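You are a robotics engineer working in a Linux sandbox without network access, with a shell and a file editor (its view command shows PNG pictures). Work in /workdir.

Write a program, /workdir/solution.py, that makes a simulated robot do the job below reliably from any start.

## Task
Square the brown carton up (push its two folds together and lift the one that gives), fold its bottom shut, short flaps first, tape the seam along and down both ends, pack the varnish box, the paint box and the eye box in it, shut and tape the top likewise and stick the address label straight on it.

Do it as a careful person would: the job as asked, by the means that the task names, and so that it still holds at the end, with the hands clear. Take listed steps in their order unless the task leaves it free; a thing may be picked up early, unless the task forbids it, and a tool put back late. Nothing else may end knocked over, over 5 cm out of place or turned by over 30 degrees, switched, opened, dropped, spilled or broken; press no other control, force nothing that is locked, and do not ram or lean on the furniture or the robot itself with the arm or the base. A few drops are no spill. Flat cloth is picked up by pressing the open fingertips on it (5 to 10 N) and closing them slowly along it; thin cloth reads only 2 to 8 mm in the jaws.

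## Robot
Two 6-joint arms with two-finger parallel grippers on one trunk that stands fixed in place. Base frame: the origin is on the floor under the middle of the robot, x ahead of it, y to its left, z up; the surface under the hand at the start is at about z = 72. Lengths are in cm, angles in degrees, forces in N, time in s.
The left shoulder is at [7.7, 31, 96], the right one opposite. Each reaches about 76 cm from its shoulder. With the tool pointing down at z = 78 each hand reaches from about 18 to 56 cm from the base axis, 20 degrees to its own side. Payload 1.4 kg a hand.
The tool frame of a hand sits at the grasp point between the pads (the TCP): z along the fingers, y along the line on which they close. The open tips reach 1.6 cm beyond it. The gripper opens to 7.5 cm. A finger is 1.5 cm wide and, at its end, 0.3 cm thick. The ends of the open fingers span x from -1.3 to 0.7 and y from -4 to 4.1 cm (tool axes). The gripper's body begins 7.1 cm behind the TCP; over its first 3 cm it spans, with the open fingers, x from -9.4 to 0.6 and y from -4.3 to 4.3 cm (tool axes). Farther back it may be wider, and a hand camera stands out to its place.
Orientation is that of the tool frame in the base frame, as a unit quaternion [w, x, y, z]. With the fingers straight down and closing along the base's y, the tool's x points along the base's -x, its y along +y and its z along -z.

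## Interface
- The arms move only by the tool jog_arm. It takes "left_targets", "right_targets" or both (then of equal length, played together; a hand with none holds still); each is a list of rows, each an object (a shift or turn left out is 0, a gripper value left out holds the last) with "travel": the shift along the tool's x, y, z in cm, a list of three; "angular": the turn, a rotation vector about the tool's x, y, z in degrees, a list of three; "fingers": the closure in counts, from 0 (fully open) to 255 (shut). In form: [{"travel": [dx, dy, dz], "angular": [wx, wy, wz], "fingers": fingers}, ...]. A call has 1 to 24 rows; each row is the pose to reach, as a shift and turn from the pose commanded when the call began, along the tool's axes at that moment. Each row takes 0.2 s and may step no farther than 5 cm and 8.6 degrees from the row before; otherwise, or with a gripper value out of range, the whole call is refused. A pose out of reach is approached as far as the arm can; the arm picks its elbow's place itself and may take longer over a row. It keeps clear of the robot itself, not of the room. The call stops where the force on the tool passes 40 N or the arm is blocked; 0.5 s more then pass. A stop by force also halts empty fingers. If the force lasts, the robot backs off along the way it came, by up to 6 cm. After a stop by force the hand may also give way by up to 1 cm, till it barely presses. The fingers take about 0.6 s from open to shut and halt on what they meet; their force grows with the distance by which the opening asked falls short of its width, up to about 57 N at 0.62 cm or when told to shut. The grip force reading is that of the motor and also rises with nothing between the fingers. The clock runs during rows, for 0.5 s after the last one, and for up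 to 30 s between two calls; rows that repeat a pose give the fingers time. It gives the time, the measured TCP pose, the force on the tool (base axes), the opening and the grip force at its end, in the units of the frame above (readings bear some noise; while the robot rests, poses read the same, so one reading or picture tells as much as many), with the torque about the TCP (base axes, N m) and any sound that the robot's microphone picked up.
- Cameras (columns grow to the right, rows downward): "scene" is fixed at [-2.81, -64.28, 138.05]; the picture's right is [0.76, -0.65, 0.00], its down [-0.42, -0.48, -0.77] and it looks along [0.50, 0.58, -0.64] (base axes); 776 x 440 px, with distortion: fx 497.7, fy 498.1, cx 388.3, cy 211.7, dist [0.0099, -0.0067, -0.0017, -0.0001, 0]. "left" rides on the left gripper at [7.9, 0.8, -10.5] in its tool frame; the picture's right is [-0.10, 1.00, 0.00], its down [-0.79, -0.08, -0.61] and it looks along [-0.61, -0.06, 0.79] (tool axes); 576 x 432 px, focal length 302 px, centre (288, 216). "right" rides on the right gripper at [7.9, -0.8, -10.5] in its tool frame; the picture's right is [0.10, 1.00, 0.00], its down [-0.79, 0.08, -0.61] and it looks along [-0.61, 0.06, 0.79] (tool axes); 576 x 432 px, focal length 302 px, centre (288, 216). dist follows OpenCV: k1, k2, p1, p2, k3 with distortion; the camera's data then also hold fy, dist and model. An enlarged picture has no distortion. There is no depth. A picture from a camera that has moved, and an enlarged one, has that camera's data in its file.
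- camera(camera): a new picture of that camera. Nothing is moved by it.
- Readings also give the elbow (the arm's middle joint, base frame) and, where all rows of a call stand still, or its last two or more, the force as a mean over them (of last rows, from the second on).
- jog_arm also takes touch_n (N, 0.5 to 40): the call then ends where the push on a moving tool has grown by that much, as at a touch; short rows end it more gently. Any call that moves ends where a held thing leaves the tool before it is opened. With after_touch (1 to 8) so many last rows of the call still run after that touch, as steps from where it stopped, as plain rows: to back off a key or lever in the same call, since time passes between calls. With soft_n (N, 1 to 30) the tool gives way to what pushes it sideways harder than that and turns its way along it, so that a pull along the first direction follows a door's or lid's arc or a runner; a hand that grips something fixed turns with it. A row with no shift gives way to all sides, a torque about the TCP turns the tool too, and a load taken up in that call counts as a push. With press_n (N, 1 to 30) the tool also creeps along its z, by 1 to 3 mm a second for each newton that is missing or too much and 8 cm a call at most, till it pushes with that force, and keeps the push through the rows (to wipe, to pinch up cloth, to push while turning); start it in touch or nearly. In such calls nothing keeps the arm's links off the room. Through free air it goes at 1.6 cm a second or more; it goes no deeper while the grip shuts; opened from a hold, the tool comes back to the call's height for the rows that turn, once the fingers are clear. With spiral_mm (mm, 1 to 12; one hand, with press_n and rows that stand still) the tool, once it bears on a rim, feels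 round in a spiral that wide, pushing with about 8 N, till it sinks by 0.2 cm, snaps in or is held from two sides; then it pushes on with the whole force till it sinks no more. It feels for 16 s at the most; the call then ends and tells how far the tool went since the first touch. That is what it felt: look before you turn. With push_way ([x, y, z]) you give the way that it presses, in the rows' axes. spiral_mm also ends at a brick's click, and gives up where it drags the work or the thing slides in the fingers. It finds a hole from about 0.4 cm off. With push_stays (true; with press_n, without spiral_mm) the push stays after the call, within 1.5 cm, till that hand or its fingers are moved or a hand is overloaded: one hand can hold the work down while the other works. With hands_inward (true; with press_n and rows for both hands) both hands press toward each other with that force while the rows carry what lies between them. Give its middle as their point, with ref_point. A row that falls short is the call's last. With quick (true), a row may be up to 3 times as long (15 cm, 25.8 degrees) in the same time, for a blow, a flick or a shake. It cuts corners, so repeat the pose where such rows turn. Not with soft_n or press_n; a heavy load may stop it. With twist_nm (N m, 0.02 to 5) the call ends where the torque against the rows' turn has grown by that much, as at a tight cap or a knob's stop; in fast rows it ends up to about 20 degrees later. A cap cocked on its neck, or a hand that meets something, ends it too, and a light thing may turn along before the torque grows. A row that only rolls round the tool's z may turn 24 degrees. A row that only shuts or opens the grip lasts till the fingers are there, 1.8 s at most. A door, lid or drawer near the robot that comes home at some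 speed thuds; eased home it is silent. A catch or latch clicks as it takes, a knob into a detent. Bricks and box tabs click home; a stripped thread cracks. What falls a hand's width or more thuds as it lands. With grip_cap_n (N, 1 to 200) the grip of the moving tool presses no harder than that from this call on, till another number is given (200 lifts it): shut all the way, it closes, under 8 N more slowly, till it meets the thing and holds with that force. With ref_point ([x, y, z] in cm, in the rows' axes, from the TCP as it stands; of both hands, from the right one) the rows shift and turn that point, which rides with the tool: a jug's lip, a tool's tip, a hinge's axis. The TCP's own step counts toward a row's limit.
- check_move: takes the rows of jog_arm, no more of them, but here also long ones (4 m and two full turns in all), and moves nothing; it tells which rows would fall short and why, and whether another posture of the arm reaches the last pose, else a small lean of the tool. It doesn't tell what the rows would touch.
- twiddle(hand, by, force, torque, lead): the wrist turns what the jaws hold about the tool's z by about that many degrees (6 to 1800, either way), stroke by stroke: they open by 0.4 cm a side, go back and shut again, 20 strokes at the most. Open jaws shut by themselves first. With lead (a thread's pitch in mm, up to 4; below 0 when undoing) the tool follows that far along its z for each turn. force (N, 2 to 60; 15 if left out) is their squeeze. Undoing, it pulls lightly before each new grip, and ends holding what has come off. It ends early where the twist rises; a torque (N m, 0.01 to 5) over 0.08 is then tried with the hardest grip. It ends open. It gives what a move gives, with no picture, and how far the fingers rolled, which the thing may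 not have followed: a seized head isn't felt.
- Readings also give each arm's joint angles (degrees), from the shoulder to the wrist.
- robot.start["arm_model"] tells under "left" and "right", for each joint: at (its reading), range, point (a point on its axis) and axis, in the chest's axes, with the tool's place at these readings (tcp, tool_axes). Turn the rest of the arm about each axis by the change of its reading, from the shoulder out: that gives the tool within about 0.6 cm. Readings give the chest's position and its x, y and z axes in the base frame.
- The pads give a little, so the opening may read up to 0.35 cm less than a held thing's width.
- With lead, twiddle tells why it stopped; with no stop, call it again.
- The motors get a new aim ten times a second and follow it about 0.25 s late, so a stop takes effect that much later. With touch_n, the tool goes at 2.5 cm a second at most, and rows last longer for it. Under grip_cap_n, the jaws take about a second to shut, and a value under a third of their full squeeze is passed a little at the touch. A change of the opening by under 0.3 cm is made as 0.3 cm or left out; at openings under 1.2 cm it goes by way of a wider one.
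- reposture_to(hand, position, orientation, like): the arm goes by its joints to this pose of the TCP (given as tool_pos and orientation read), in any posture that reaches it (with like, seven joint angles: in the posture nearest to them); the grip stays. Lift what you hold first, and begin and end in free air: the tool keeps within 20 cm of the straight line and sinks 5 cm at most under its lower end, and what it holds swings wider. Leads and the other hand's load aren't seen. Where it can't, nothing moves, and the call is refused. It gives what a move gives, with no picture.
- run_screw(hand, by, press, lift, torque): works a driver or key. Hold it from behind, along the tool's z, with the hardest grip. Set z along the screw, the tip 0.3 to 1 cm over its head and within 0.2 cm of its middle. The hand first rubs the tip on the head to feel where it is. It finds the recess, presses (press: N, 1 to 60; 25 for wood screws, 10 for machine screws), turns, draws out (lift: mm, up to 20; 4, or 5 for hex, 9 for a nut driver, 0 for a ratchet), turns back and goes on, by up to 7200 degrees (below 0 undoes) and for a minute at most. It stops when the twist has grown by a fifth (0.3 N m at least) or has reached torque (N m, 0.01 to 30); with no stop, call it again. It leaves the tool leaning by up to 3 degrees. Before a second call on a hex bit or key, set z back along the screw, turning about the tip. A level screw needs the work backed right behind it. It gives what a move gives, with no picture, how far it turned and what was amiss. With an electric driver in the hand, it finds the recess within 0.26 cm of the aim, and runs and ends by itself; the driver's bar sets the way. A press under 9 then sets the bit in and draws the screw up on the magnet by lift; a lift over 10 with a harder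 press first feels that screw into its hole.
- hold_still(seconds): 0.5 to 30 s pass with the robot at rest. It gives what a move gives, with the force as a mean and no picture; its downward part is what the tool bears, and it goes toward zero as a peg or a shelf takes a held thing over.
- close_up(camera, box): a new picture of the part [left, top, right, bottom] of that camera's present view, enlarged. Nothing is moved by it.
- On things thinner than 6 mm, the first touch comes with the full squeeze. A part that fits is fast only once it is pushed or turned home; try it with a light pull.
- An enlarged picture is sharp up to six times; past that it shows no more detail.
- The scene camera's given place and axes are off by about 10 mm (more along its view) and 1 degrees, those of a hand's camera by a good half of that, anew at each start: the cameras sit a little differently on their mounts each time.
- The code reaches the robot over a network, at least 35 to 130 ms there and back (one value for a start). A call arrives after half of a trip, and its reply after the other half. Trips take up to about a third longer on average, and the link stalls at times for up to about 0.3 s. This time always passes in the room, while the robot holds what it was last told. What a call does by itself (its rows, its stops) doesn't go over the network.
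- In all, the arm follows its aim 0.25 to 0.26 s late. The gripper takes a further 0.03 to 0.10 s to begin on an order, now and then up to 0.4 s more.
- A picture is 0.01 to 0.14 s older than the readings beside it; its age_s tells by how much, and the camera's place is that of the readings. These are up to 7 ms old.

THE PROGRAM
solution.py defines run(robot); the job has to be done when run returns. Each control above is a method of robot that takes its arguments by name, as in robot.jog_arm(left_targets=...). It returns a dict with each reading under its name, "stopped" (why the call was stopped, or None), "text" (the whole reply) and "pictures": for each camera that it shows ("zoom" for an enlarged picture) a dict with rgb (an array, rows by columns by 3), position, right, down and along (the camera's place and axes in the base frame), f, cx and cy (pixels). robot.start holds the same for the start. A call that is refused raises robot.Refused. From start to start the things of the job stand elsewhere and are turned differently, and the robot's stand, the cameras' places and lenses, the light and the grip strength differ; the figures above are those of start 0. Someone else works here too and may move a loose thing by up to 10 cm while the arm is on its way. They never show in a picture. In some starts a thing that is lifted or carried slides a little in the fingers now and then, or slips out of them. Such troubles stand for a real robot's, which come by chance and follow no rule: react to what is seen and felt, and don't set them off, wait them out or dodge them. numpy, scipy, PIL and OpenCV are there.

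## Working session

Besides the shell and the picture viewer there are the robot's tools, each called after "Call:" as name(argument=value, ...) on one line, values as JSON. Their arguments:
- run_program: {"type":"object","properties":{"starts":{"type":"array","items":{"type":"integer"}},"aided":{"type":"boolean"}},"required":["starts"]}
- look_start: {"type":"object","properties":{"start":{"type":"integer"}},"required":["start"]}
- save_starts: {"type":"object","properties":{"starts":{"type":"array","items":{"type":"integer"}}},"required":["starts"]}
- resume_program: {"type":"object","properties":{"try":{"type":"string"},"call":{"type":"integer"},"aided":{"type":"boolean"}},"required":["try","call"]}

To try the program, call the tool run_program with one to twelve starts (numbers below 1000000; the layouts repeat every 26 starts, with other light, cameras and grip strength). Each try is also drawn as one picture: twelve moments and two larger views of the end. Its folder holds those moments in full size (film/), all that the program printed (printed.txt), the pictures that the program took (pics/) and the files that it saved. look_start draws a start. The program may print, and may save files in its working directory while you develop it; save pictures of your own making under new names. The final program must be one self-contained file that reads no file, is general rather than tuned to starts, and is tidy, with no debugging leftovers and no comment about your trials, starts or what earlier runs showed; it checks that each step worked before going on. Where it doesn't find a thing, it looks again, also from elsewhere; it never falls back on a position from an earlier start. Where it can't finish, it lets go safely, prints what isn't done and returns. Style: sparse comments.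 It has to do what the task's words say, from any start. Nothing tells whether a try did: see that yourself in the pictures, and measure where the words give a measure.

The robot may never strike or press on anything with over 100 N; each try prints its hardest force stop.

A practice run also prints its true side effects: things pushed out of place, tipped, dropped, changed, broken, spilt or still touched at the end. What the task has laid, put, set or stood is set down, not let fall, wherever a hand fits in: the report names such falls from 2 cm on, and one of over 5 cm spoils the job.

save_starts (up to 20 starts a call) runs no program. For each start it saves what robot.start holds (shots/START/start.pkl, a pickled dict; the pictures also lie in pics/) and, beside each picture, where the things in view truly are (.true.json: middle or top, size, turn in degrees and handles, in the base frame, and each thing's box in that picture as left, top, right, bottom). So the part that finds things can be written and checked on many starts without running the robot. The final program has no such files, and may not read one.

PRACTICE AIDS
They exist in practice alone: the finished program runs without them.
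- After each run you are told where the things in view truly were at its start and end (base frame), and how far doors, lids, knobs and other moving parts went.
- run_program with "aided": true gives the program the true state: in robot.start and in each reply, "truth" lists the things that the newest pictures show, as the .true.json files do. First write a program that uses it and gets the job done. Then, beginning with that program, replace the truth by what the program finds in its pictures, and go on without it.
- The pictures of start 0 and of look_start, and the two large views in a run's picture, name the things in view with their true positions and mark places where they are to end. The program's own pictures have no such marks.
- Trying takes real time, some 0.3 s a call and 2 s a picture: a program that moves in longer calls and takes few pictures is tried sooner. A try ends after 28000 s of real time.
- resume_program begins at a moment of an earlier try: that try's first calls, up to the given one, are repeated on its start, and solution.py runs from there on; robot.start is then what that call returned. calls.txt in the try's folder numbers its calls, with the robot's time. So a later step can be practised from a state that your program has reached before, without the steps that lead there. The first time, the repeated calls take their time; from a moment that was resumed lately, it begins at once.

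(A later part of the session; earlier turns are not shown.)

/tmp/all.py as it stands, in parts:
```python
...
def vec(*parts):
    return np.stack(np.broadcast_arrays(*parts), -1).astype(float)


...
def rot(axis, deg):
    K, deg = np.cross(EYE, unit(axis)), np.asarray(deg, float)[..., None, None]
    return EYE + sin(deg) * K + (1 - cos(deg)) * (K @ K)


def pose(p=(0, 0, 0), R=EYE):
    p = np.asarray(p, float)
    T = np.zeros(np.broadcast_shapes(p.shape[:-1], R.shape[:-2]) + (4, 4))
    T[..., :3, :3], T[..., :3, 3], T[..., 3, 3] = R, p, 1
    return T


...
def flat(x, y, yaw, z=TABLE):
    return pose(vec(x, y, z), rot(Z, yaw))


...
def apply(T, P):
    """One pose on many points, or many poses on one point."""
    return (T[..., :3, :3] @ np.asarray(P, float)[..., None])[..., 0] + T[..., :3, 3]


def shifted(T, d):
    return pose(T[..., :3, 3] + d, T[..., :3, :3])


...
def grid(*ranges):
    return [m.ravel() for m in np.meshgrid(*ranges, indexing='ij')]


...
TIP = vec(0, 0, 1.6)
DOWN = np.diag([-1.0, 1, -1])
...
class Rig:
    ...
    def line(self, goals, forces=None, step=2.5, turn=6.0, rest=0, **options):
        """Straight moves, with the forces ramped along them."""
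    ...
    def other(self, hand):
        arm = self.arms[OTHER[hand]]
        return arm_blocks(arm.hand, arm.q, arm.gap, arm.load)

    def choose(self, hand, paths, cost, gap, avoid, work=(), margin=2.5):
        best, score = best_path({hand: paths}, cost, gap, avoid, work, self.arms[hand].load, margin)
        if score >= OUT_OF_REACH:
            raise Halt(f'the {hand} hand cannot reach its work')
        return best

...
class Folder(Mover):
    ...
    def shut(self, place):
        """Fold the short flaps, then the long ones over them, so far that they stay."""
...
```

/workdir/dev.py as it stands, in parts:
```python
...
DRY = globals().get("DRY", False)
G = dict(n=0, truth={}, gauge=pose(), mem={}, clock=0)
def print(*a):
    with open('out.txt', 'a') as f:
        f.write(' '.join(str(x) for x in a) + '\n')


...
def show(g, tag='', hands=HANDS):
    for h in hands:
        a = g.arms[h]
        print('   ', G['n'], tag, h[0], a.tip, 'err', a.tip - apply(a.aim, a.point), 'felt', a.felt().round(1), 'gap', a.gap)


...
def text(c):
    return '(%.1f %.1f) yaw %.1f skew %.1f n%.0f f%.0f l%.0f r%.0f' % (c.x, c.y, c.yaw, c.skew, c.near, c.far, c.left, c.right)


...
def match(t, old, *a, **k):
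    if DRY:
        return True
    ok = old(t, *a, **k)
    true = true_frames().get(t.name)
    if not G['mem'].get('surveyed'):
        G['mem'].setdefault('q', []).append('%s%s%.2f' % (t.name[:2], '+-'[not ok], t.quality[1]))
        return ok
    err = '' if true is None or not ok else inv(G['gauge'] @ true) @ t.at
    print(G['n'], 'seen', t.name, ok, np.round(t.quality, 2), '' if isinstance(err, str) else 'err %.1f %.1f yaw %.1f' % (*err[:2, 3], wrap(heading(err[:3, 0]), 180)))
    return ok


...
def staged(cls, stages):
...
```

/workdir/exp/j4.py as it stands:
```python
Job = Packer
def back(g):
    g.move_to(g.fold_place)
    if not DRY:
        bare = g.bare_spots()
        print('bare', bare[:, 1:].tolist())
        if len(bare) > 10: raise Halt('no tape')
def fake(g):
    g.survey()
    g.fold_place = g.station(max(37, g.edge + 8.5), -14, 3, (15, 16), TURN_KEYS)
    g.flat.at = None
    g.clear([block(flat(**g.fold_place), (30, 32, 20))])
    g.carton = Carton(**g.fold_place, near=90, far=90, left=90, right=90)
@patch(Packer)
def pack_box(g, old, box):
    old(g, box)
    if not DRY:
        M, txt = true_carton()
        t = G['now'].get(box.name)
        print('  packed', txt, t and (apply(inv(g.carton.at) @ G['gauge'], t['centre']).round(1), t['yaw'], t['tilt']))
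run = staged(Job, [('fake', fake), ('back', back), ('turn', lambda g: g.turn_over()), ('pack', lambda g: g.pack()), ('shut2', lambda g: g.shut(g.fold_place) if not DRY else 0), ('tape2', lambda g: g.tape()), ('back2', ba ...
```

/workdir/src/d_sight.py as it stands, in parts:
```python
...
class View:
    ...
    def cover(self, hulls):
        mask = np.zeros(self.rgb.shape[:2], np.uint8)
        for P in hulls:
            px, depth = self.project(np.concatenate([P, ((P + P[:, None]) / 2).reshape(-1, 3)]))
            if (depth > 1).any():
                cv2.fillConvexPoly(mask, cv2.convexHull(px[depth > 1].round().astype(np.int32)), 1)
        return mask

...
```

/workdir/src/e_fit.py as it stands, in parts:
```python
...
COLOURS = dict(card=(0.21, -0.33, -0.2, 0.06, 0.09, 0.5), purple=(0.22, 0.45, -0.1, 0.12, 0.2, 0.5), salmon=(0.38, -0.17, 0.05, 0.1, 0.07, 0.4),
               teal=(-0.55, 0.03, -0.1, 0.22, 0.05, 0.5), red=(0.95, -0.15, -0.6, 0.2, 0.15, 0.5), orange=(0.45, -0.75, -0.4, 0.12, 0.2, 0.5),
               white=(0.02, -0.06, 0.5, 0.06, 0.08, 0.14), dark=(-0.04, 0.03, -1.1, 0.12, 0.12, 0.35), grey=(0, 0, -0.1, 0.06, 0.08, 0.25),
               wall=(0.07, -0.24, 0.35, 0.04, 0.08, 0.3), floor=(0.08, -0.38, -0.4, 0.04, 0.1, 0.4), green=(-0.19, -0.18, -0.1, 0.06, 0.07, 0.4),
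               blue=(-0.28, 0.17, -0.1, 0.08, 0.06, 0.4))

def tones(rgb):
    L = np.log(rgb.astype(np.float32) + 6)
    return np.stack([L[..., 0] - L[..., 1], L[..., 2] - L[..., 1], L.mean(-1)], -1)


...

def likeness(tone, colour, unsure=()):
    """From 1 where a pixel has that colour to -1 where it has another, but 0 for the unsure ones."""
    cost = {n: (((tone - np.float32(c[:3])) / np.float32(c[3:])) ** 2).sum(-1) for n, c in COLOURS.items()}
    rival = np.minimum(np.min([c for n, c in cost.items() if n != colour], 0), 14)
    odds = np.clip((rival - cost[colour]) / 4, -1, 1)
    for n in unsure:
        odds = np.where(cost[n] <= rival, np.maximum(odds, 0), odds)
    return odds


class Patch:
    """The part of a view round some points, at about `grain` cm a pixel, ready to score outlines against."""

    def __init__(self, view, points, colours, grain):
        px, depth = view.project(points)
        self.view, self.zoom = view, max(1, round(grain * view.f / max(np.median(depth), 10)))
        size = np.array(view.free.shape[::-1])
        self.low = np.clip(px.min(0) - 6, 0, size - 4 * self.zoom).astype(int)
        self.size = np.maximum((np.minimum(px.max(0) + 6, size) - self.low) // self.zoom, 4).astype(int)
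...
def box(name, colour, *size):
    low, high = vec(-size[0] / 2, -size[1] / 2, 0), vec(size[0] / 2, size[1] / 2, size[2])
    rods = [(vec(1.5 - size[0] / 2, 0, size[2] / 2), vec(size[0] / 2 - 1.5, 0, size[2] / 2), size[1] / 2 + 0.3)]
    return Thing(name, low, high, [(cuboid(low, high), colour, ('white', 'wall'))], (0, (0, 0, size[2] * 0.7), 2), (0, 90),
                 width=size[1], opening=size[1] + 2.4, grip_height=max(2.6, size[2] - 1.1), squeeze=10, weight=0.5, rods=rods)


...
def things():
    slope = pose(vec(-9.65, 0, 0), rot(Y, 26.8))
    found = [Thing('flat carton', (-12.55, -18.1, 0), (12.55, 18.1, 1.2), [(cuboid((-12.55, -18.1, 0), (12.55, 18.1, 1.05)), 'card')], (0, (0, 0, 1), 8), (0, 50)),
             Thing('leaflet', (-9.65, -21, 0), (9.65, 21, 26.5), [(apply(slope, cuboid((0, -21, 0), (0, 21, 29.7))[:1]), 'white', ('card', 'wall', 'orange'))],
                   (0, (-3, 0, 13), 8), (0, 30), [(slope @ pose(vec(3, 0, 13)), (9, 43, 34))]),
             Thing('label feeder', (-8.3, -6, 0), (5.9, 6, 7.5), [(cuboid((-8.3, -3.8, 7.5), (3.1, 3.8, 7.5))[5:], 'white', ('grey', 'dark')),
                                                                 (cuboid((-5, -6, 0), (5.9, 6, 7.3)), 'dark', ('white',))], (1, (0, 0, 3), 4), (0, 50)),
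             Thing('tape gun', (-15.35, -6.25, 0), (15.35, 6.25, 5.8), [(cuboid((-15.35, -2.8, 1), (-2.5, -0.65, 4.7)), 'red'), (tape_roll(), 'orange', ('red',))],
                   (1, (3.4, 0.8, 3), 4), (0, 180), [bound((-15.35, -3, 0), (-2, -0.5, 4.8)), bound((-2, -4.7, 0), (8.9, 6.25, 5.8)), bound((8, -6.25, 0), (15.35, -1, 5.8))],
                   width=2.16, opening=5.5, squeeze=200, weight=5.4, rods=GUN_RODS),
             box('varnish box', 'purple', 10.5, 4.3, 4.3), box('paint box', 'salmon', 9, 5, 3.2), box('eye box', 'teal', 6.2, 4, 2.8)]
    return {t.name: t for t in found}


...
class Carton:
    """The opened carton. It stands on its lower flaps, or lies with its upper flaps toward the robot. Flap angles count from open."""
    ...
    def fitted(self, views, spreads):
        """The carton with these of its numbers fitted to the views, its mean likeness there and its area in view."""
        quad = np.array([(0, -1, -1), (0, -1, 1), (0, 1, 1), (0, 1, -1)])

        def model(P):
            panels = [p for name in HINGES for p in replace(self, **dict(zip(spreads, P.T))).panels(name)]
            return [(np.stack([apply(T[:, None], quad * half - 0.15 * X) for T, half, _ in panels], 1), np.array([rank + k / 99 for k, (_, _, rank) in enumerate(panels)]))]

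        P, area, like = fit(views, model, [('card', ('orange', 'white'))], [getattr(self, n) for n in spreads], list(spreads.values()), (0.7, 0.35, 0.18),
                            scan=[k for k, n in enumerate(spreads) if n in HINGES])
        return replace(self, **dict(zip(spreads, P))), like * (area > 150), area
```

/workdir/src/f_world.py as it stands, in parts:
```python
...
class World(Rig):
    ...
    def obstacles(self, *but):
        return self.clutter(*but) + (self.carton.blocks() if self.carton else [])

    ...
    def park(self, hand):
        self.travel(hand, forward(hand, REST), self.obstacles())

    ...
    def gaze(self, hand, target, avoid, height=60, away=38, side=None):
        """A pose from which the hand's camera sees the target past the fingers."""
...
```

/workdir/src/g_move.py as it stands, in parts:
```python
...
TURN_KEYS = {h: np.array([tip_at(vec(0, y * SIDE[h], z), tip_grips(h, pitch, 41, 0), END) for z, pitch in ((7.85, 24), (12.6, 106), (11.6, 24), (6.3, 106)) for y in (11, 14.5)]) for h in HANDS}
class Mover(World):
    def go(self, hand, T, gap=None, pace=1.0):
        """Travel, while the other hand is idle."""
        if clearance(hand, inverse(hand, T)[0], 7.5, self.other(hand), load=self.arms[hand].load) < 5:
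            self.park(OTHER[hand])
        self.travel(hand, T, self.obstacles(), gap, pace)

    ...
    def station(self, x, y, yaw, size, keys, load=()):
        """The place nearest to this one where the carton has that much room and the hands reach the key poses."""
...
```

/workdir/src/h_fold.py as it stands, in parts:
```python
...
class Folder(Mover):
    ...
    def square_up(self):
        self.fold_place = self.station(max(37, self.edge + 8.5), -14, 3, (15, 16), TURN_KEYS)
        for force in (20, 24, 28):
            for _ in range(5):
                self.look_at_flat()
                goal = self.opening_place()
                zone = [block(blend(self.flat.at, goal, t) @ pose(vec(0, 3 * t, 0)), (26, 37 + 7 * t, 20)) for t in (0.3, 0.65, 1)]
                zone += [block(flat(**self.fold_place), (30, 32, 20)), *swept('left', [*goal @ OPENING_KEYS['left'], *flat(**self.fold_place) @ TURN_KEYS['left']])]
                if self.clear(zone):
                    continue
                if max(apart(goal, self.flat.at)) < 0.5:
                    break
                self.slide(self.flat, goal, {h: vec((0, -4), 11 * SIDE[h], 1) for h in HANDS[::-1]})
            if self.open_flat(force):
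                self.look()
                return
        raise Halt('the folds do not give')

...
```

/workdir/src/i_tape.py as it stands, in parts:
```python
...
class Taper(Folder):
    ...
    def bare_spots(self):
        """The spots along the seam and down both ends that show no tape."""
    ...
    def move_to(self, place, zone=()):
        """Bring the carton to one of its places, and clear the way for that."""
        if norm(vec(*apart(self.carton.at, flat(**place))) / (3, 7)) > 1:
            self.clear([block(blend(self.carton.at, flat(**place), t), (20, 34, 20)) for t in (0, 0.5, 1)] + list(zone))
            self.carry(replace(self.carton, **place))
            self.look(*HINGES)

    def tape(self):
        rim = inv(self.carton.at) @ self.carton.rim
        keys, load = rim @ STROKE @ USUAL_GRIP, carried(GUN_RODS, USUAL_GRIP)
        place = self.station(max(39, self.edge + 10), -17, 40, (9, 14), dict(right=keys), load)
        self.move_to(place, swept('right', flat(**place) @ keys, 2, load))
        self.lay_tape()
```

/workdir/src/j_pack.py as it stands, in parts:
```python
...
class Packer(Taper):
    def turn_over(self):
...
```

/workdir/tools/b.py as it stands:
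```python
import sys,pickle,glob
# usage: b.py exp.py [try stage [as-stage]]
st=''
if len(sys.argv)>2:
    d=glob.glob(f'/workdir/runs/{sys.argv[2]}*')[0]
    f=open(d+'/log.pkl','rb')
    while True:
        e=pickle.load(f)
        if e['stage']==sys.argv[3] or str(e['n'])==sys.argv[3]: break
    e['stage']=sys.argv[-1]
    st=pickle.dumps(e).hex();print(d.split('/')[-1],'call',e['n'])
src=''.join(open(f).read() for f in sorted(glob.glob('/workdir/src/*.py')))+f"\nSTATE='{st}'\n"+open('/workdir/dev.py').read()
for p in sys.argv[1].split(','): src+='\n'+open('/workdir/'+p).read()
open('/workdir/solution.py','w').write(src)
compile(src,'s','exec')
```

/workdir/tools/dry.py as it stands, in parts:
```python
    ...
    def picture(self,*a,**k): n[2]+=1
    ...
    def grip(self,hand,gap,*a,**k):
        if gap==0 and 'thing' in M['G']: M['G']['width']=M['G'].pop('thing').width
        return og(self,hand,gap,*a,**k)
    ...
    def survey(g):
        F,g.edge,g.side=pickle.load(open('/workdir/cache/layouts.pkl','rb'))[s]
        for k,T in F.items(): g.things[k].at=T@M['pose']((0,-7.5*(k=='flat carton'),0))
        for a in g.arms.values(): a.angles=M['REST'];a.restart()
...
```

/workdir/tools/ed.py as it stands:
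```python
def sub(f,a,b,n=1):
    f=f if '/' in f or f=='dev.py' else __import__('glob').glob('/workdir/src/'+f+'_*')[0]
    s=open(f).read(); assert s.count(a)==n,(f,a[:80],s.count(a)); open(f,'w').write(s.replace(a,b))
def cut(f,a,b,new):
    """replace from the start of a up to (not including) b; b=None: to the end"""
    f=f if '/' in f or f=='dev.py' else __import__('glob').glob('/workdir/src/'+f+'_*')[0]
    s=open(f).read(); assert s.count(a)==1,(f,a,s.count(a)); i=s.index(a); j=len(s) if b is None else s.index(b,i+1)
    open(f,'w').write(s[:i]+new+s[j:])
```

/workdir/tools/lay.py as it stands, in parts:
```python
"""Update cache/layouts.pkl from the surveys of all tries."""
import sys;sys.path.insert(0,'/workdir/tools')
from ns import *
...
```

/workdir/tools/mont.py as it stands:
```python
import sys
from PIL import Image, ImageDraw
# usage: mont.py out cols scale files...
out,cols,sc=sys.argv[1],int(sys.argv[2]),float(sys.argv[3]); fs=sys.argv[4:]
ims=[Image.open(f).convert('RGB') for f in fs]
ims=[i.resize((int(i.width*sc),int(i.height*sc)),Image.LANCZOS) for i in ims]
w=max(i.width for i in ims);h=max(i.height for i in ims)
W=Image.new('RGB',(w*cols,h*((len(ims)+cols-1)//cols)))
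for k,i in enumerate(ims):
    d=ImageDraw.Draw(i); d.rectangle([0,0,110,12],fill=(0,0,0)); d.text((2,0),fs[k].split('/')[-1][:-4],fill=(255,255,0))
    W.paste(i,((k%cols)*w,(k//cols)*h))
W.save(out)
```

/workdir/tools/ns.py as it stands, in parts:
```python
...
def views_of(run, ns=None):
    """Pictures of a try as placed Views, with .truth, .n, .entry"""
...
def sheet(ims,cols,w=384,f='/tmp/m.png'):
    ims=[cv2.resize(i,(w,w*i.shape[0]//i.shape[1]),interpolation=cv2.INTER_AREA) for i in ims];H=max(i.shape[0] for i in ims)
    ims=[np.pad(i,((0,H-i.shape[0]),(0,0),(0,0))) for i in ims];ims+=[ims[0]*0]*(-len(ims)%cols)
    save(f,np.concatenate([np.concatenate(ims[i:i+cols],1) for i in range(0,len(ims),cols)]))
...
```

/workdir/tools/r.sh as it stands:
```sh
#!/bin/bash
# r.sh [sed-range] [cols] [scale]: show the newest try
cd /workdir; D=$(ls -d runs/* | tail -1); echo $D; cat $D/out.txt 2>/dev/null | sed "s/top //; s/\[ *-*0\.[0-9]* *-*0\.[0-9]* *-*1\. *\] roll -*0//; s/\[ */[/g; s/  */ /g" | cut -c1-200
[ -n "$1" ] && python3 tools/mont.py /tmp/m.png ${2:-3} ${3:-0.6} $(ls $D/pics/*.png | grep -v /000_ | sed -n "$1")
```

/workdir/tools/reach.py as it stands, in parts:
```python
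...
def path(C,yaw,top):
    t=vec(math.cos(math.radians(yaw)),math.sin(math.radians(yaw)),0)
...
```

```bash
cd /workdir && tools/r.sh
```

```text
runs/070_start39
== turn call 379 t 653.0
379 > carry (37.0 -15.0) yaw 0.0 skew 0.0 n0 f0 l0 r0
394 SEEN (37.5 -14.8) yaw -1.2 skew 0.0 n0 f0 l0 r0 like 0.91/1478 | TRUE (37.6 -14.9 z79.8) yaw 0.0 skew -0.1 up 0.00 Bf=90
394 SEEN (33.0 -14.1) yaw -1.6 skew 0.8 n84 f91 l81 r50 like 0.82/1110 | TRUE (37.6 -14.9 z79.8) yaw 0.0 skew -0.1 up 0.00 Bf=90
394 > carry (37.0 -15.0) yaw 0.0 skew 0.0 n0 f0 l0 r0
409 SEEN (37.3 -14.8) yaw 0.0 skew 0.0 n0 f0 l0 r0 like 0.72/1242 | TRUE (37.4 -14.9 z77.2) yaw 0.3 skew -0.1 up 1.00 Bb=90 Bf=90 Bl=90
409 SEEN (41.9 -14.6) yaw 0.8 skew 0.0 n0 f0 l0 r0 like 0.65/1114 | TRUE (37.4 -14.9 z77.2) yaw 0.3 skew -0.1 up 1.00 Bb=90 Bf=90 Bl=90
== pack call 409 t 725.9
409 > pick left varnish box
412 seen varnish box True [91.01 0.5 ] err -0.1 0.5 yaw 0.4
417 > release left [33.2 16. ]
421 > pick right varnish box
 score 25 ['right'] ['f', 'pick'] 6 [5.4 5.4 5.4 4.3 1. 0.5 0.5]
426 seen varnish box True [66.44 0.65] err -0.2 0.0 yaw -0.7
 pack 5 -1 -0.5 -12 0.5
435 SEEN (37.3 -14.8) yaw 0.0 skew 0.0 n0 f0 l0 r0 like 0.64/527 | TRUE (37.4 -14.9 z77.2) yaw 0.3 skew -0.1 up 1.00 Bb=90 Bf=90 Bl=90 Br=90
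439 > release right [40.9 -15.3] 2.5
 packed (37.4 -14.9 z77.2) yaw 0.3 skew -0.1 up 1.00 Bb=90 Bf=90 Br=90 (array([3.2, -0.5, 2.9]), 90.0, 0)
447 > pick left paint box
450 seen paint box True [57.79 0.59] err 0.3 0.1 yaw -0.3
456 > release left [35.2 16. ]
460 > pick right paint box
 score 66 ['right'] ['f', 'pick'] 6 [5.4 5.4 5.4 2.9 0.9 -0.3 -0.4]
465 seen paint box True [59.26 0.54] err -0.4 -0.1 yaw -0.0
 pack 5 -1 -1.5 4 -0.4
474 SEEN (37.3 -14.7) yaw 0.3 skew 0.0 n0 f0 l0 r0 like 0.60/476 | TRUE (37.4 -14.9 z77.2) yaw 0.3 skew -0.1 up 1.00 Bb=90 Bf=90 Bl=90 Br=90
478 > release right [34.1 -16.2] 2.5
 packed (36.7 -14.8 z77.2) yaw 1.5 skew -0.1 up 1.00 Bb=90 Bf=90 Bl=90 Br=90 (array([-2.4, -0.8, 2.3]), 91.0, 0)
486 > pick left eye box
489 seen eye box True [61.67 0.56] err -0.0 -0.1 yaw -0.1
494 > release left [37.2 16. ]
498 > pick right eye box
 score 22 ['right'] ['f', 'pick'] 2 [5.4 5.4 5.4 2.2 1.3 1.1 0.6]
503 seen eye box True [31.04 0.66] err 0.4 0.1 yaw -0.8
 pack 10 -1 -2.0 8 0.6
512 SEEN (36.6 -14.6) yaw 1.3 skew 0.0 n0 f0 l0 r0 like 0.54/517 | TRUE (36.7 -14.8 z77.2) yaw 1.5 skew -0.1 up 1.00 Bb=90 Bf=90 Bl=90 Br=90
516 > release right [33.6 -16.7] 2.5
 packed (36.6 -14.8 z77.2) yaw 2.1 skew -0.1 up 1.00 Bb=90 Bf=90 Bl=90 Br=90 (array([-2.5, -1.8, 5.3]), -88.0, 0)
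== shut2 call 524 t 930.7
529 SEEN (36.6 -14.6) yaw 1.8 skew 0.0 n1 f-1 l0 r-1 like 0.58/1022 | TRUE (36.6 -14.8 z77.2) yaw 2.1 skew -0.1 up 1.00 Bb=90 Bf=90 Bl=90 Br=90
529 > fold right right 110
550 SEEN (36.5 -14.6) yaw 1.1 skew 0.0 n1 f-1 l-1 r56 like 0.69/1173 | TRUE (36.6 -14.8 z77.2) yaw 2.1 skew -0.1 up 1.00 Bf=90 Bl=90 Br=90 Tr=55
550 > fold left left 110
572 SEEN (36.5 -14.7) yaw 1.9 skew 0.0 n-0 f-1 l54 r56 like 0.70/1076 | TRUE (36.7 -14.8 z77.2) yaw 1.8 skew -0.1 up 1.00 Bf=90 Bl=90 Br=90 Tl=55 Tr=55
572 > trap_short_flaps
 flank 64 [-9.67 5. 6.97] [-0. -0.83 -0.56] [4.51 0.8 ]
596 SEEN (36.7 -14.7) yaw 1.3 skew 0.0 n43 f1 l87 r85 like 0.86/1327 | TRUE (36.6 -14.8 z77.2) yaw 1.6 skew -0.1 up 1.00 Bf=90 Bl=90 Br=90 Tb=42 Tl=86 Tr=86
596 > fold right far 90
 score 51 ['left'] ['fold', 'plan_backing'] 11 [-1.4 -1.4]
STOP 598 row 20 (row 20: the arm would meet the other arm; short by 1.9 cm and 2.0 degrees) ['fold', 'bring', 'travel', 'travel']
 lack 2.7 left ['f', 'fold', 'bring']
HALT Halt('the left hand was stopped on its way') [('shut', 1482), ('fold', 1436), ('bring', 996), ('travel', 1778), ('travel', 467)]
```

```bash
cd /workdir
cat > /tmp/t1.py <<'EOF'
import sys; sys.path.insert(0,'/workdir/tools')
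from ns import *
V=views_of('070');print([(v.n,v.camera[0]) for v in V])
V=[v for v in V if v.n in (407,408,409,446,524,527,528,529)]
ims=[v.rgb for v in V]
ims+=[np.repeat((127+127*likeness(tones(cv2.GaussianBlur(v.rgb,(0,0),1.5))-v.grey,'card',('orange','white'))*v.free).astype(np.uint8)[...,None],3,2) for v in V[:3]+V[-2:-1]]
sheet(ims,4,360)
EOF
python3 /tmp/t1.py; sed -i "s/ if not DRY else 0)/)/" exp/j4.py; cat > exp/j5.py <<'EOF'
Job = Packer
def fake(g):
    g.survey()
    g.fold_place = g.station(max(37, g.edge + 8.5), -14, 3, (15, 16), TURN_KEYS)
    g.flat.at = None
    for b in g.boxes: b.at = None
    g.carton = Carton(**g.fold_place, lower=90)
    print('  score-', g.edge, text(g.carton))
run = staged(Job, [('fake', fake), ('shut2', lambda g: g.shut(g.fold_place)), ('tape2', lambda g: g.tape())])
EOF
python3 tools/b.py exp/j5.py; python3 tools/dry.py 13,2,7,15,3,0,1,4 | cut -c1-170
```

```text
[(392, 'l'), (393, 'r'), (394, 's'), (407, 'l'), (408, 'r'), (409, 's'), (411, 'l'), (412, 's'), (425, 'r'), (426, 's'), (433, 'l'), (434, 'r'), (435, 's'), (447, 'r'), (449, 'l'), (450, 's'), (464, 'r'), (465, 's'), (472, 'l'), (473, 'r'), (474, 's'), (486, 'r'), (488, 'l'), (489, 's'), (502, 'r'), (503, 's'), (510, 'l'), (511, 'r'), (512, 's'), (524, 'r'), (527, 'l'), (528, 'r'), (529, 's'), (548, 'l'), (549, 'r'), (550, 's'), (570, 'l'), (571, 'r'), (572, 's'), (594, 'l'), (595, 'r'), (596, 's')]
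--- 13 calls 105 rows 808 pics 24 cpu 5
  score- 25 (37.0 -16.0) yaw 0.0 skew 0.0 n0 f0 l0 r0
  score 32 ['left'] ['fold', 'plan_backing'] 67 [-0.8 -0.5] z [ 0.32 -0.56 -0.77] x [ 0.26  0.83 -0.49]
  lack 1.1 left ['look', 'views_of', 'bring']
CRASH TypeError("'NoneType' object is not subscriptable") [('tape', 1644), ('lay_tape', 1608), ('sense_grip', 1534), ('inv', 86)]
--- 2 calls 104 rows 837 pics 24 cpu 4
  score 67 ['left', 'right'] ['fake', 'station'] 10 10 [1.8 1.8 5.4 5.4 5.2 5.4 0.4 1.2] [1.8 1.8 5.4 5.4 5.4 5.4 5.4 5.4] z [ 0.69 -0.66 -0.31] x [-0.41  0.   -0.91]
  score- 35 (43.5 -6.0) yaw 0.0 skew 0.0 n0 f0 l0 r0
  score 12 ['right'] ['trap_short_flaps', 'palm'] 0 [5.4 5.4 3. ] z [ 0.12  0.72 -0.68] x [-0.13  0.69  0.71]
CRASH TypeError("'NoneType' object is not subscriptable") [('tape', 1644), ('lay_tape', 1608), ('sense_grip', 1534), ('inv', 86)]
--- 7 calls 109 rows 882 pics 24 cpu 4
  score- 35.0 (43.5 -12.0) yaw -3.0 skew 0.0 n0 f0 l0 r0
CRASH TypeError("'NoneType' object is not subscriptable") [('tape', 1644), ('lay_tape', 1608), ('sense_grip', 1534), ('inv', 86)]
--- 15 calls 107 rows 848 pics 24 cpu 4
  score- 35.0 (43.5 -12.0) yaw -3.0 skew 0.0 n0 f0 l0 r0
CRASH TypeError("'NoneType' object is not subscriptable") [('tape', 1644), ('lay_tape', 1608), ('sense_grip', 1534), ('inv', 86)]
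--- 3 calls 100 rows 764 pics 24 cpu 4
  score- 30.0 (38.5 -14.0) yaw 0.0 skew 0.0 n0 f0 l0 r0
CRASH TypeError("'NoneType' object is not subscriptable") [('tape', 1644), ('lay_tape', 1608), ('sense_grip', 1534), ('inv', 86)]
--- 0 calls 105 rows 821 pics 24 cpu 5
  score- 25 (37.0 -16.0) yaw 0.0 skew 0.0 n0 f0 l0 r0
  score 32 ['left'] ['fold', 'plan_backing'] 67 [-0.8 -0.5] z [ 0.32 -0.56 -0.77] x [ 0.26  0.83 -0.49]
  lack 1.1 left ['look', 'views_of', 'bring']
CRASH TypeError("'NoneType' object is not subscriptable") [('tape', 1644), ('lay_tape', 1608), ('sense_grip', 1534), ('inv', 86)]
--- 1 calls 105 rows 810 pics 24 cpu 5
  score- 16 (37.0 -16.0) yaw 0.0 skew 0.0 n0 f0 l0 r0
  score 32 ['left'] ['fold', 'plan_backing'] 67 [-0.8 -0.5] z [ 0.32 -0.56 -0.77] x [ 0.26  0.83 -0.49]
  lack 1.1 left ['look', 'views_of', 'bring']
  score 18 ['right'] ['tape', 'station'] 23 [5.4 5.4 5.4 5.4 5.4 5.4 1.4 5.4 5.4] z [ 0.81  0.42 -0.42] x [-0.42 -0.11 -0.9 ]
CRASH TypeError("'NoneType' object is not subscriptable") [('tape', 1644), ('lay_tape', 1608), ('sense_grip', 1534), ('inv', 86)]
--- 4 calls 94 rows 766 pics 22 cpu 4
  score- 20 (37.0 -19.0) yaw -3.0 skew 0.0 n0 f0 l0 r0
CRASH TypeError("'NoneType' object is not subscriptable") [('tape', 1644), ('lay_tape', 1608), ('sense_grip', 1534), ('inv', 86)]
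```

View /tmp/m.png

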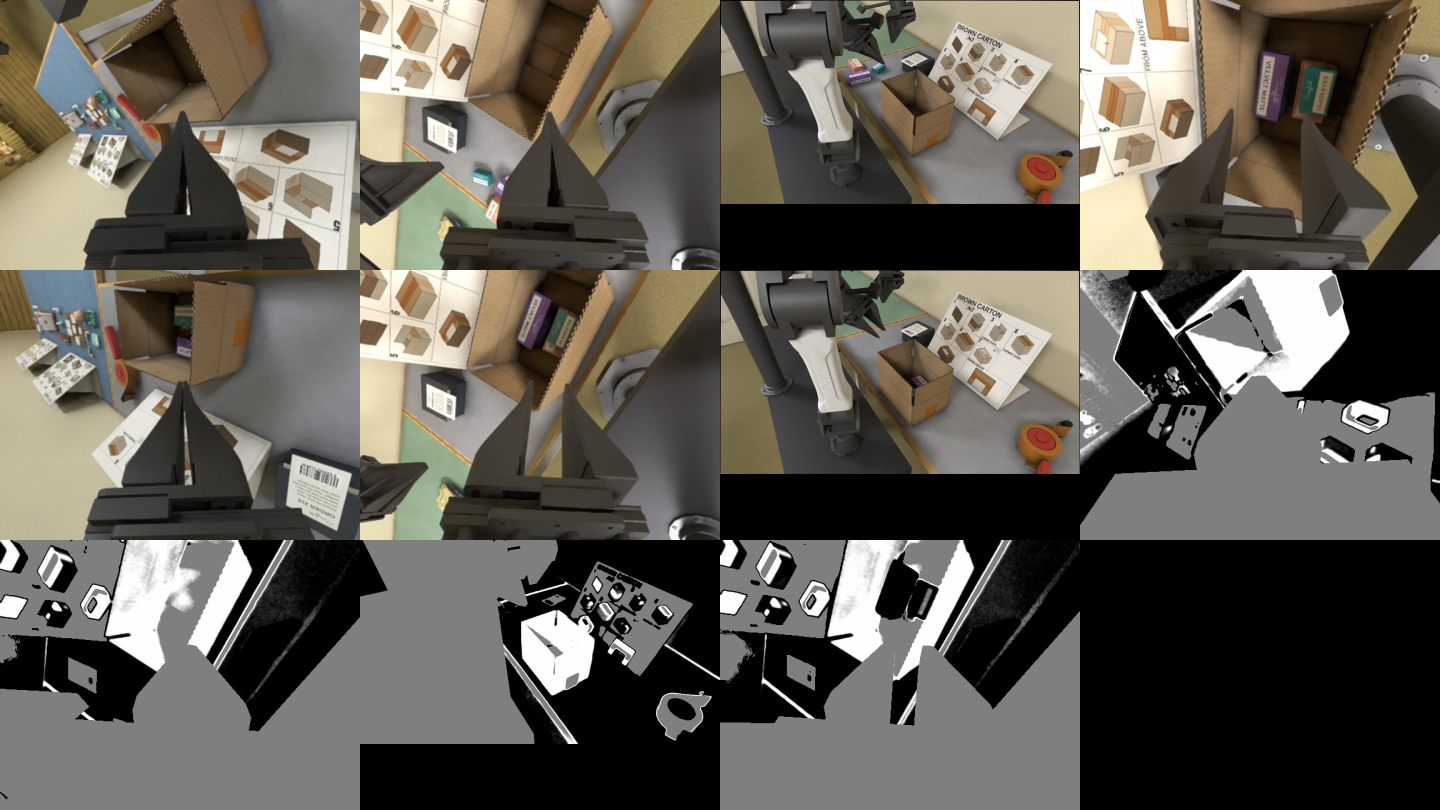

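```bash
cd /workdir && cat > /tmp/t1.py <<'EOF'
import sys; sys.path.insert(0,'/workdir/tools')
from ns import *
for v in views_of('070',(407,408,409,524,527,528)):
    t=tones(cv2.GaussianBlur(v.rgb,(0,0),1.5))-v.grey;c=Carton(37.3,-14.8,0,lower=90)
    m=(v.cover([c.outline])>0)&v.free;l=likeness(t,'card');s=t[m&(l<0.5)&(t[...,2]<-0.7)&(t[...,1]<-0.1)&(t[...,0]>0.1)]
    print(v.n,len(s)/m.sum(),np.percentile(s,(5,50,95),axis=0).ravel(),'| good',np.percentile(t[m&(l>.5)],(5,50,95),axis=0).ravel())
EOF
python3 /tmp/t1.py; PYTHONPATH=tools python3 - <<'EOF'
from ed import *
sub('dev.py',"    if DRY:\n        return True\n","    if DRY:\n        return t.at is not None\n")
EOF
cat > exp/j5.py <<'EOF'
Job = Packer
def fake(g):
    g.survey()
    g.fold_place = g.station(max(39.5, g.edge + 8.5), -14, 3, (15, 16), TURN_KEYS)
    g.flat.at = None
    for b in g.boxes: b.at = None
    g.carton = Carton(**g.fold_place)
    print('  score-', g.edge, text(g.carton))
run = staged(Job, [('fake', fake), ('shut', lambda g: g.shut(g.fold_place)), ('turn', lambda g: g.turn_over()), ('shut2', lambda g: g.shut(g.fold_place)), ('tape2', lambda g: g.tape())])
EOF
python3 tools/b.py exp/j5.py; python3 tools/dry.py all | cut -c1-130 | sed 's/ z \[.*//; s/calls.*//; s/skew.*//' | tr '\n' ' ' | sed 's/--- /\n/g; s/  */ /g'
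```

```text
407 0.2341057166876839 [ 0.25 -0.65 -2.21  0.3  -0.57 -1.5   0.36 -0.37 -0.86] | good [ 0.16 -0.37 -0.75  0.2  -0.31 -0.27  0.24 -0.23 -0.1 ]
408 0.28841607565011823 [ 0.26 -0.64 -1.8   0.3  -0.56 -1.21  0.34 -0.43 -0.98] | good [ 0.15 -0.4  -1.08  0.17 -0.28 -0.1   0.25 -0.23  0.1 ]
409 0.06454956652845835 [ 0.13 -0.67 -2.02  0.3  -0.52 -1.42  0.4  -0.16 -0.72] | good [ 0.17 -0.37 -0.94  0.2  -0.31 -0.41  0.23 -0.24 -0.19]
524 0.3841619721552796 [ 0.24 -0.67 -2.5   0.3  -0.5  -1.66  0.38 -0.28 -0.82] | good [ 0.16 -0.39 -1.2   0.18 -0.28 -0.31  0.24 -0.22 -0.  ]
527 0.17510635378070535 [ 0.17 -0.62 -2.31  0.3  -0.53 -1.54  0.37 -0.22 -0.83] | good [ 0.16 -0.36 -0.82  0.2  -0.31 -0.35  0.23 -0.23 -0.09]
528 0.23550067639524508 [ 0.19 -0.67 -2.    0.32 -0.57 -1.54  0.38 -0.22 -1.02] | good [ 0.15 -0.33 -0.89  0.17 -0.28 -0.05  0.22 -0.23  0.07]

0 score- 25 (39.5 -18.0) yaw -6.0 score 10 ['left'] ['plan_fold', 'plan_fold'] 12 [5.4 5.4 3. 1.4 0.7 5.4] score 6 ['left'] ['plan_fold', 'plan_fold'] 12 [5.4 5.4 3.4 1.9 1. 5.4] 
1 score 9 ['left', 'right'] ['fake', 'station'] 12 7 [1.8 1.8 5.4 5.4 5.4 5.4 2. 0.9] [1.8 1.8 5.4 5.4 5.4 5.4 4.2 4.4] score- 16 (39.5 -16.0) yaw -3.0 score 8 ['left'] ['plan_fold', 'plan_fold'] 5 [5.4 5.4 3.5 2. 0.8 5.4] score 18 ['right'] ['tape', 'station'] 23 [5.4 5.4 5.4 5.4 5.4 5.4 1.4 5.4 5.4] score 22 ['left'] ['stroke', 'plan_steadying'] 23 [ 0. -0.3] 
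2 score 67 ['left', 'right'] ['fake', 'station'] 10 10 [1.8 1.8 5.4 5.4 5.2 5.4 0.4 1.2] [1.8 1.8 5.4 5.4 5.4 5.4 5.4 5.4] score- 35 (43.5 -6.0) yaw 0.0 score 12 ['right'] ['trap_short_flaps', 'palm'] 0 [5.4 5.4 5.4] score 12 ['right'] ['trap_short_flaps', 'palm'] 0 [5.4 5.4 3. ] 
3 score- 30.0 (39.5 -13.0) yaw 0.0 
4 score- 20 (39.5 -19.0) yaw -6.0 score 11 ['left'] ['plan_fold', 'plan_fold'] 7 [5.4 5.4 3. 1.4 0.7 5.4] score 6 ['left'] ['plan_fold', 'plan_fold'] 6 [5.4 5.4 3.4 1.9 1. 5.4] score 12 ['left'] ['stroke', 'plan_steadying'] 24 [0.8 0.1] 
5 score 9 ['left', 'right'] ['fake', 'station'] 15 5 [1.8 1.8 5.4 5.4 5.4 5.4 0.3 0.3] [1.8 1.8 5.4 5.4 5.4 5.4 5.4 5.4] score- 25 (39.5 -20.0) yaw -6.0 score 15 ['left'] ['plan_fold', 'plan_fold'] 1 [5.4 5.4 3. 1.4 0.7 5.4] score 10 ['left'] ['plan_fold', 'plan_fold'] 22 [5.4 5.4 3. 1.4 0.7 5.4] 
6 score- 30.0 (39.5 -14.0) yaw 0.0 
7 score- 35.0 (43.5 -12.0) yaw -3.0 score 7 ['left'] ['plan_fold', 'plan_fold'] 6 [5.4 5.4 3.5 2. 0.8 5.4] 
8 score- 25.0 (39.5 -16.0) yaw -3.0 score 8 ['left'] ['plan_fold', 'plan_fold'] 5 [5.4 5.4 3.5 2. 0.8 5.4] 
9 score- 25 (39.5 -18.0) yaw -6.0 score 10 ['left'] ['plan_fold', 'plan_fold'] 12 [5.4 5.4 3. 1.4 0.7 5.4] score 6 ['left'] ['plan_fold', 'plan_fold'] 12 [5.4 5.4 3.4 1.9 1. 5.4] 
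10 score- 21 (39.5 -13.0) yaw 0.0 
11 score 8 ['left', 'right'] ['fake', 'station'] 15 5 [1.8 1.8 5.4 5.4 5.4 5.4 0.3 0.3] [1.8 1.8 5.4 5.4 5.4 5.4 5.4 5.4] score- 21 (39.5 -20.0) yaw -6.0 score 15 ['left'] ['plan_fold', 'plan_fold'] 1 [5.4 5.4 3. 1.4 0.7 5.4] score 10 ['left'] ['plan_fold', 'plan_fold'] 22 [5.4 5.4 3. 1.4 0.7 5.4] score 12 ['left'] ['stroke', 'plan_steadying'] 24 [0.8 0.1] 
12 score- 26 (39.5 -16.0) yaw -3.0 score 8 ['left'] ['plan_fold', 'plan_fold'] 5 [5.4 5.4 3.5 2. 0.8 5.4] 
13 score- 25 (39.5 -13.0) yaw 0.0 
14 score- 20 (39.5 -13.0) yaw 0.0 
15 score- 35.0 (43.5 -12.0) yaw -3.0 score 7 ['left'] ['plan_fold', 'plan_fold'] 6 [5.4 5.4 3.5 2. 0.8 5.4] 
16 score- 30.0 (39.5 -13.0) yaw 0.0 
17 score- 26 (39.5 -17.0) yaw -6.0 score 10 ['left'] ['plan_fold', 'plan_fold'] 17 [5.4 5.4 3. 1.4 0.7 5.4] score 274 ['right'] ['f', 'pick'] -17 [5.4 5.4 5.4 5.4] HALT Halt('the right hand cannot reach its work') [('tape', 1644), ('lay_tape', 1602), ('ready_gun', 1525), ('move_gun', 1515), (' 
18 score- 21 (39.5 -13.0) yaw 0.0 
19 score- 26 (39.5 -13.0) yaw 0.0 
20 score- 26 (39.5 -13.0) yaw 0.0 
21 score- 21 (39.5 -15.0) yaw -3.0 score 7 ['left'] ['plan_fold', 'plan_fold'] 10 [5.4 5.4 3.5 2. 0.8 5.4] 
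22 score- 31 (39.5 -13.0) yaw 0.0 
23 score- 31 (39.5 -13.0) yaw 0.0 
24 score- 30.0 (39.5 -13.0) yaw 0.0 
25 score- 20 (39.5 -17.0) yaw -3.0 score 10 ['left'] ['plan_fold', 'plan_fold'] 19 [5.4 5.4 3. 1.5 0.8 5.4] 
```

```bash
cd /workdir && PYTHONPATH=tools python3 - <<'EOF'
from ed import *
sub('e',"               blue=(-0.28, 0.17, -0.1, 0.08, 0.06, 0.4))","               blue=(-0.28, 0.17, -0.1, 0.08, 0.06, 0.4), shade=(0.3, -0.55, -1.5, 0.06, 0.1, 0.45))")
cut('e',"def likeness(","class Patch",'''def likeness(tone, colours, unsure=''):
    """From 1 where a pixel has one of the colours to -1 where it has another, but 0 for the unsure ones."""
    cost = {n: (((tone - np.float32(c[:3])) / np.float32(c[3:])) ** 2).sum(-1) for n, c in COLOURS.items()}
    own = np.min([cost.pop(n) for n in colours.split()], 0)
    rival = np.minimum(np.min(list(cost.values()), 0), 14)
    odds = np.clip((rival - own) / 4, -1, 1)
    for n in unsure.split():
        odds = np.where(cost[n] <= rival, np.maximum(odds, 0), odds)
    return odds


''')
sub('e',"colour, ('white', 'wall'))","colour, 'white wall')")
sub('e',"'white', ('card', 'wall', 'orange'))","'white', 'card wall orange shade')")
sub('e',"'white', ('grey', 'dark'))","'white', 'grey dark')")
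sub('e',"'dark', ('white',))","'dark', 'white')")
sub('e',"'orange', ('red',))","'orange', 'red shade')")
sub('e',"[('card', ('orange', 'white'))]","[('card shade', 'orange white purple teal')]")
sub('h',"max(37, self.edge + 8.5)","max(39.5, self.edge + 8.5)")
EOF
cat > src/k_label.py <<'EOF'


# --------------------------------------------------------------- labelling

LABEL = vec(11.4, 7.6, 0)
PINCH = 0.3  # how far in from the label's end the TCP lies


def level_grips(dip, roll):
    """Orientations that point along x, dipping by an angle, with one finger above the other."""
    return rot(Y, dip - 90) @ DOWN @ rot(Z, roll)


class Labeller(Packer):
    def peel_label(self):
        dip, roll = grid(np.arange(0, 41, 5), (90, 270))
        grips = pose(vec(-8.3 + PINCH, 0, 7.5), level_grips(dip, roll))
        paths = self.feeder.at @ np.stack([grips @ pose(-5 * Z), grips, shifted(grips, vec(-2, 0, 2)), shifted(grips, vec(-3, 0, 8))], 1)
        lays = self.carton.rim @ flat(3, 5.4, -90, 0) @ pose(vec(0, 0, 0.8), level_grips(15, roll))
        i = self.choose('left', np.concatenate([paths, lays[:, None]], 1), (dip / 10) ** 2, 3, [], self.obstacles(), 1.5)
        print('  dip', dip[i], roll[i])
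        self.left.point = TIP
        self.go('left', paths[i, 0], 3)
        self.watch('before')
        self.line({'left': paths[i, 1]}, step=1, rest=1)
        self.watch('round')
        self.grip('left', 0, 6, grip_cap_n=8)
        self.watch('shut')
        self.line({'left': paths[i, 2]}, step=0.7)
        self.watch('pulled')
        self.line({'left': paths[i, 3]}, step=1)
        self.watch('lifted')
        return roll[i]
EOF
cat > exp/j6.py <<'EOF'
Job = Labeller
def back(g):
    g.move_to(g.fold_place)
    if not DRY:
        bare = g.bare_spots()
        print('bare', bare[:, 1:].tolist())
def shut2(g):
    g.fold_place['x'] = 40.5
    g.shut(g.fold_place)
def fake(g):
    g.survey()
    g.fold_place = g.station(max(39.5, g.edge + 8.5), -14, 3, (15, 16), TURN_KEYS)
    g.flat.at = None
    for b in g.boxes: b.at = None
    g.carton = Carton(**g.fold_place, lower=90, near=90, far=90, left=90, right=90)
def watch(g, tag, cams=('right',)):
    if DRY: return
    for c in cams: g.picture(c)
    t = G['now'].get('address label')
    show(g, tag, ['left']); print('       ', t and {k: v for k, v in t.items() if k != 'name'})
Labeller.watch = watch
def peel(g):
    g.park('left')
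    g.go('right', g.gaze('right', apply(g.feeder.at, vec(-6, 0, 9)), g.obstacles(), 35, 30, -90), 7.5)
    g.peel_label()
    g.watch('end', ('left', 'scene'))
run = staged(Job, [('fake', fake), ('label', peel)] if DRY else [('shut2', shut2), ('tape2', lambda g: g.tape()), ('back2', back), ('label', peel)])
EOF
python3 tools/b.py exp/j6.py; python3 tools/dry.py all v | grep -v "^==" | cut -c1-130 | sed 's/ z \[.*//; s/calls.*//; s/skew.*//' | tr '\n' ' ' | sed 's/--- /\n/g; s/  */ /g'
```

```text
0 score 14 ['left'] ['peel', 'peel_label'] 5 [1.2 0.8 0.9 5.4 1.8] dip 35 90 
1 score 9 ['left', 'right'] ['fake', 'station'] 12 7 [1.8 1.8 5.4 5.4 5.4 5.4 2. 0.9] [1.8 1.8 5.4 5.4 5.4 5.4 4.2 4.4] score 42 ['left'] ['peel', 'peel_label'] 6 [ 1.5 -0.5 0.5 5.4 1.8] dip 40 90 
2 score 67 ['left', 'right'] ['fake', 'station'] 10 10 [1.8 1.8 5.4 5.4 5.2 5.4 0.4 1.2] [1.8 1.8 5.4 5.4 5.4 5.4 5.4 5.4] score 10 ['left'] ['peel', 'peel_label'] 17 [2.2 0.7 1.5 5.4 1.3] dip 30 270 
3 dip 15 90 
4 dip 20 90 
5 score 9 ['left', 'right'] ['fake', 'station'] 15 5 [1.8 1.8 5.4 5.4 5.4 5.4 0.3 0.3] [1.8 1.8 5.4 5.4 5.4 5.4 5.4 5.4] dip 5 90 
6 dip 10 90 
7 dip 15 270 
8 dip 10 90 
9 score 8 ['left'] ['peel', 'peel_label'] 3 [4.4 5.4 5.4 5.4 1.8] dip 25 270 
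10 score 9 ['left'] ['peel', 'peel_label'] 11 [4.6 5.4 5.4 5.4 1.8] dip 30 270 
11 score 8 ['left', 'right'] ['fake', 'station'] 15 5 [1.8 1.8 5.4 5.4 5.4 5.4 0.3 0.3] [1.8 1.8 5.4 5.4 5.4 5.4 5.4 5.4] score 22 ['left'] ['peel', 'peel_label'] 6 [1.8 0.2 1. 5.4 1.8] dip 40 90 
12 dip 10 90 
13 dip 10 90 
14 score 6 ['left'] ['peel', 'peel_label'] 6 [3.5 5.4 5.4 5.4 1.8] dip 25 90 
15 dip 5 270 
16 dip 15 270 
17 dip 15 90 
18 dip 10 90 
19 score 13 ['left'] ['peel', 'peel_label'] 6 [0.9 2. 1.8 5.4 1.8] dip 35 90 
20 dip 0 90 
21 score 7 ['left'] ['peel', 'peel_label'] 5 [2.5 5.4 5.4 5.4 1.8] dip 25 90 
22 dip 15 270 
23 dip 20 270 
24 dip 5 90 
25 dip 20 90 
```

```bash
cd /workdir && python3 tools/b.py exp/j6.py 070_start39 596 shut2
```

```text
070_start39 call 596
```

Call:
resume_program(try="070_start39", call=596, aided=true)

```text
start 39: the program ran to its end; ended at 1220 s after 93 calls; force stops 0; side effects: order carton front top is still touched; order gun is still touched; picture: runs/071_start39/film.png
truly, at the start (base frame, cm): varnish box middle [31.8, 23.4, 74.1], turned -7.0 degrees; brown carton inside top [31.9, -6.5, 79.8], turned -80.0 degrees; paint box middle [39.4, 12.9, 73.6], turned 85.0 degrees; eye box middle [43.6, 26.8, 73.4], turned -158.0 degrees; address label middle [57.8, 16.0, 79.5], turned -79.0 degrees; brown carton left bottom flap middle [27.4, -4.2, 72.8], turned to 0.0 degrees (shut 90.0, open 0.0); brown carton left wall middle [35.8, -2.8, 72.8], turned to 2.0 degrees (shut 90.0, open 0.0); brown carton front bottom flap middle [27.5, -7.2, 72.2], turned to 0.0 degrees (shut 90.0, open 0.0); brown carton left top flap middle [44.2, -1.3, 72.8], turned to 0.0 degrees (shut 90.0, open 0.0); brown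 carton back bottom flap middle [30.0, -22.0, 73.1], turned to 0.0 degrees (shut 90.0, open 0.0); brown carton back wall middle [38.8, -20.5, 73.1], turned to 178.0 degrees (shut 90.0, open 0.0); brown carton front top flap middle [45.1, -4.2, 72.2], turned to 0.0 degrees (shut 90.0, open 0.0); brown carton right bottom flap middle [30.9, -24.9, 72.4], turned to -0.0 degrees (shut 90.0, open 0.0); brown carton right wall middle [39.3, -23.5, 72.4], turned to 2.0 degrees (shut 90.0, open 0.0); brown carton back top flap middle [47.6, -19.0, 73.1], turned to 0.0 degrees (shut 90.0, open 0.0); brown carton right top flap middle [47.7, -22.1, 72.4], turned to -0.0 degrees (shut 90.0, open 0.0)
truly, at the end (base frame, cm): brown carton middle [48.1, -14.1, 77.2], turned -64.0 degrees; address label middle [57.8, 16.0, 79.5], turned -79.0 degrees; brown carton front top flap middle [44.7, -15.8, 82.3], turned to 90.3 degrees (shut 90.0, open 0.0); brown carton left top flap middle [38.2, -11.3, 81.9], turned to 90.0 degrees (shut 90.0, open 0.0); red tape gun middle [35.7, -6.5, 98.4], turned -58.0 degrees; brown carton back top flap middle [37.8, -19.2, 82.3], turned to 90.3 degrees (shut 90.0, open 0.0); brown carton right top flap middle [44.3, -23.6, 81.9], turned to 90.0 degrees (shut 90.0, open 0.0); brown carton back wall middle [34.4, -20.9, 77.2], turned to 90.1 degrees (shut 90.0, open 0.0); brown carton right wall middle [46.0, -27.1, 77.2], turned to 89.9 degrees (shut 90.0, open 0.0); leaflet middle [67.5, -14.8, 85.3], turned -89.0 degrees; label feeder middle [60.3, 16.5, 75.7], turned -79.0 degrees
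truly, parts that move: brown carton left bottom flap turns from 90 (shut) to 0 (open) degrees: 0 at the start, 0 to 89.7 on the way, 89.7 at the end; brown carton left wall turns from 90 (shut) to 0 (open) degrees: 2 at the start, 2 to 89.9 on the way, 89.9 at the end; brown carton front bottom flap turns from 90 (shut) to 0 (open) degrees: 0 at the start, 0 to 90.3 on the way, 90 at the end; brown carton left top flap turns from 90 (shut) to 0 (open) degrees: 0 at the start, 0 to 90 on the way, 90 at the end; brown carton back bottom flap turns from 90 (shut) to 0 (open) degrees: 0 at the start, 0 to 90.3 on the way, 90 at the end; brown carton back wall turns from 90 (shut) to 0 (open) degrees: 178 at the start, 90.1 to 178 on the way, 90.1 at the end; brown carton front top flap turns from 90 (shut) to 0 (open) degrees: 0 at the start, -1.1 to 90.3 on the way, 90.3 at the end; brown carton right bottom flap turns from 90 (shut) to 0 (open) degrees: -0 at the start, -0 to 90 on the way, 89.7 at the end
```

```bash
cd /workdir && tools/r.sh
```

```text
runs/071_start39
== shut2 call 596 t 1049.9
601 SEEN (36.6 -14.8) yaw 1.4 skew 0.0 n44 f0 l85 r86 like 0.88/1360 | TRUE (36.6 -14.8 z77.2) yaw 1.6 skew -0.1 up 1.00 Bf=90 Bl=90 Br=90 Tb=42 Tl=86 Tr=86
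601 > fold right far 90
620 SEEN (36.6 -14.7) yaw 1.7 skew 0.0 n43 f42 l87 r86 like 0.88/1199 | TRUE (36.7 -14.8 z77.2) yaw 1.9 skew -0.1 up 1.00 Br=90 Tb=41 Tf=42 Tl=86 Tr=86
620 > carry (40.5 -15.0) yaw 0.0 skew 0.0 n43 f42 l87 r86
633 SEEN (40.3 -15.1) yaw 1.0 skew 0.0 n45 f42 l87 r84 like 0.84/1102 | TRUE (40.5 -15.2 z77.2) yaw 1.3 skew -0.1 up 1.00 Bf=90 Bl=90 Br=90 Tb=41 Tf=42 Tl=86 Tr=86
== tape2 call 633 t 1109.2
633 > carry (42.0 -17.0) yaw 28.0 skew 0.0 n45 f42 l87 r84
646 SEEN (42.0 -16.9) yaw 27.8 skew 0.0 n42 f43 l83 r86 like 0.88/1176 | TRUE (42.0 -16.9 z77.2) yaw 27.7 skew -0.1 up 1.00 Br=90 Tb=41 Tf=42 Tl=86 Tr=86
647 > pick right tape gun
651 seen tape gun True [96.08 0.62] err -0.0 -0.1 yaw 0.6
660 seen tape gun True [185.8 0.6] err 1.3 -2.1 yaw 23.5
STOP 689 row 2 (row 2: the arm would meet the other arm; short by 0.5 cm and 1.0 degrees) ['lay_tape', 'stroke', 'roll', 'line']
HALT Halt('the tape gun was stopped') [('tape', 1645), ('lay_tape', 1611), ('stroke', 1592), ('roll', 1570)]
```

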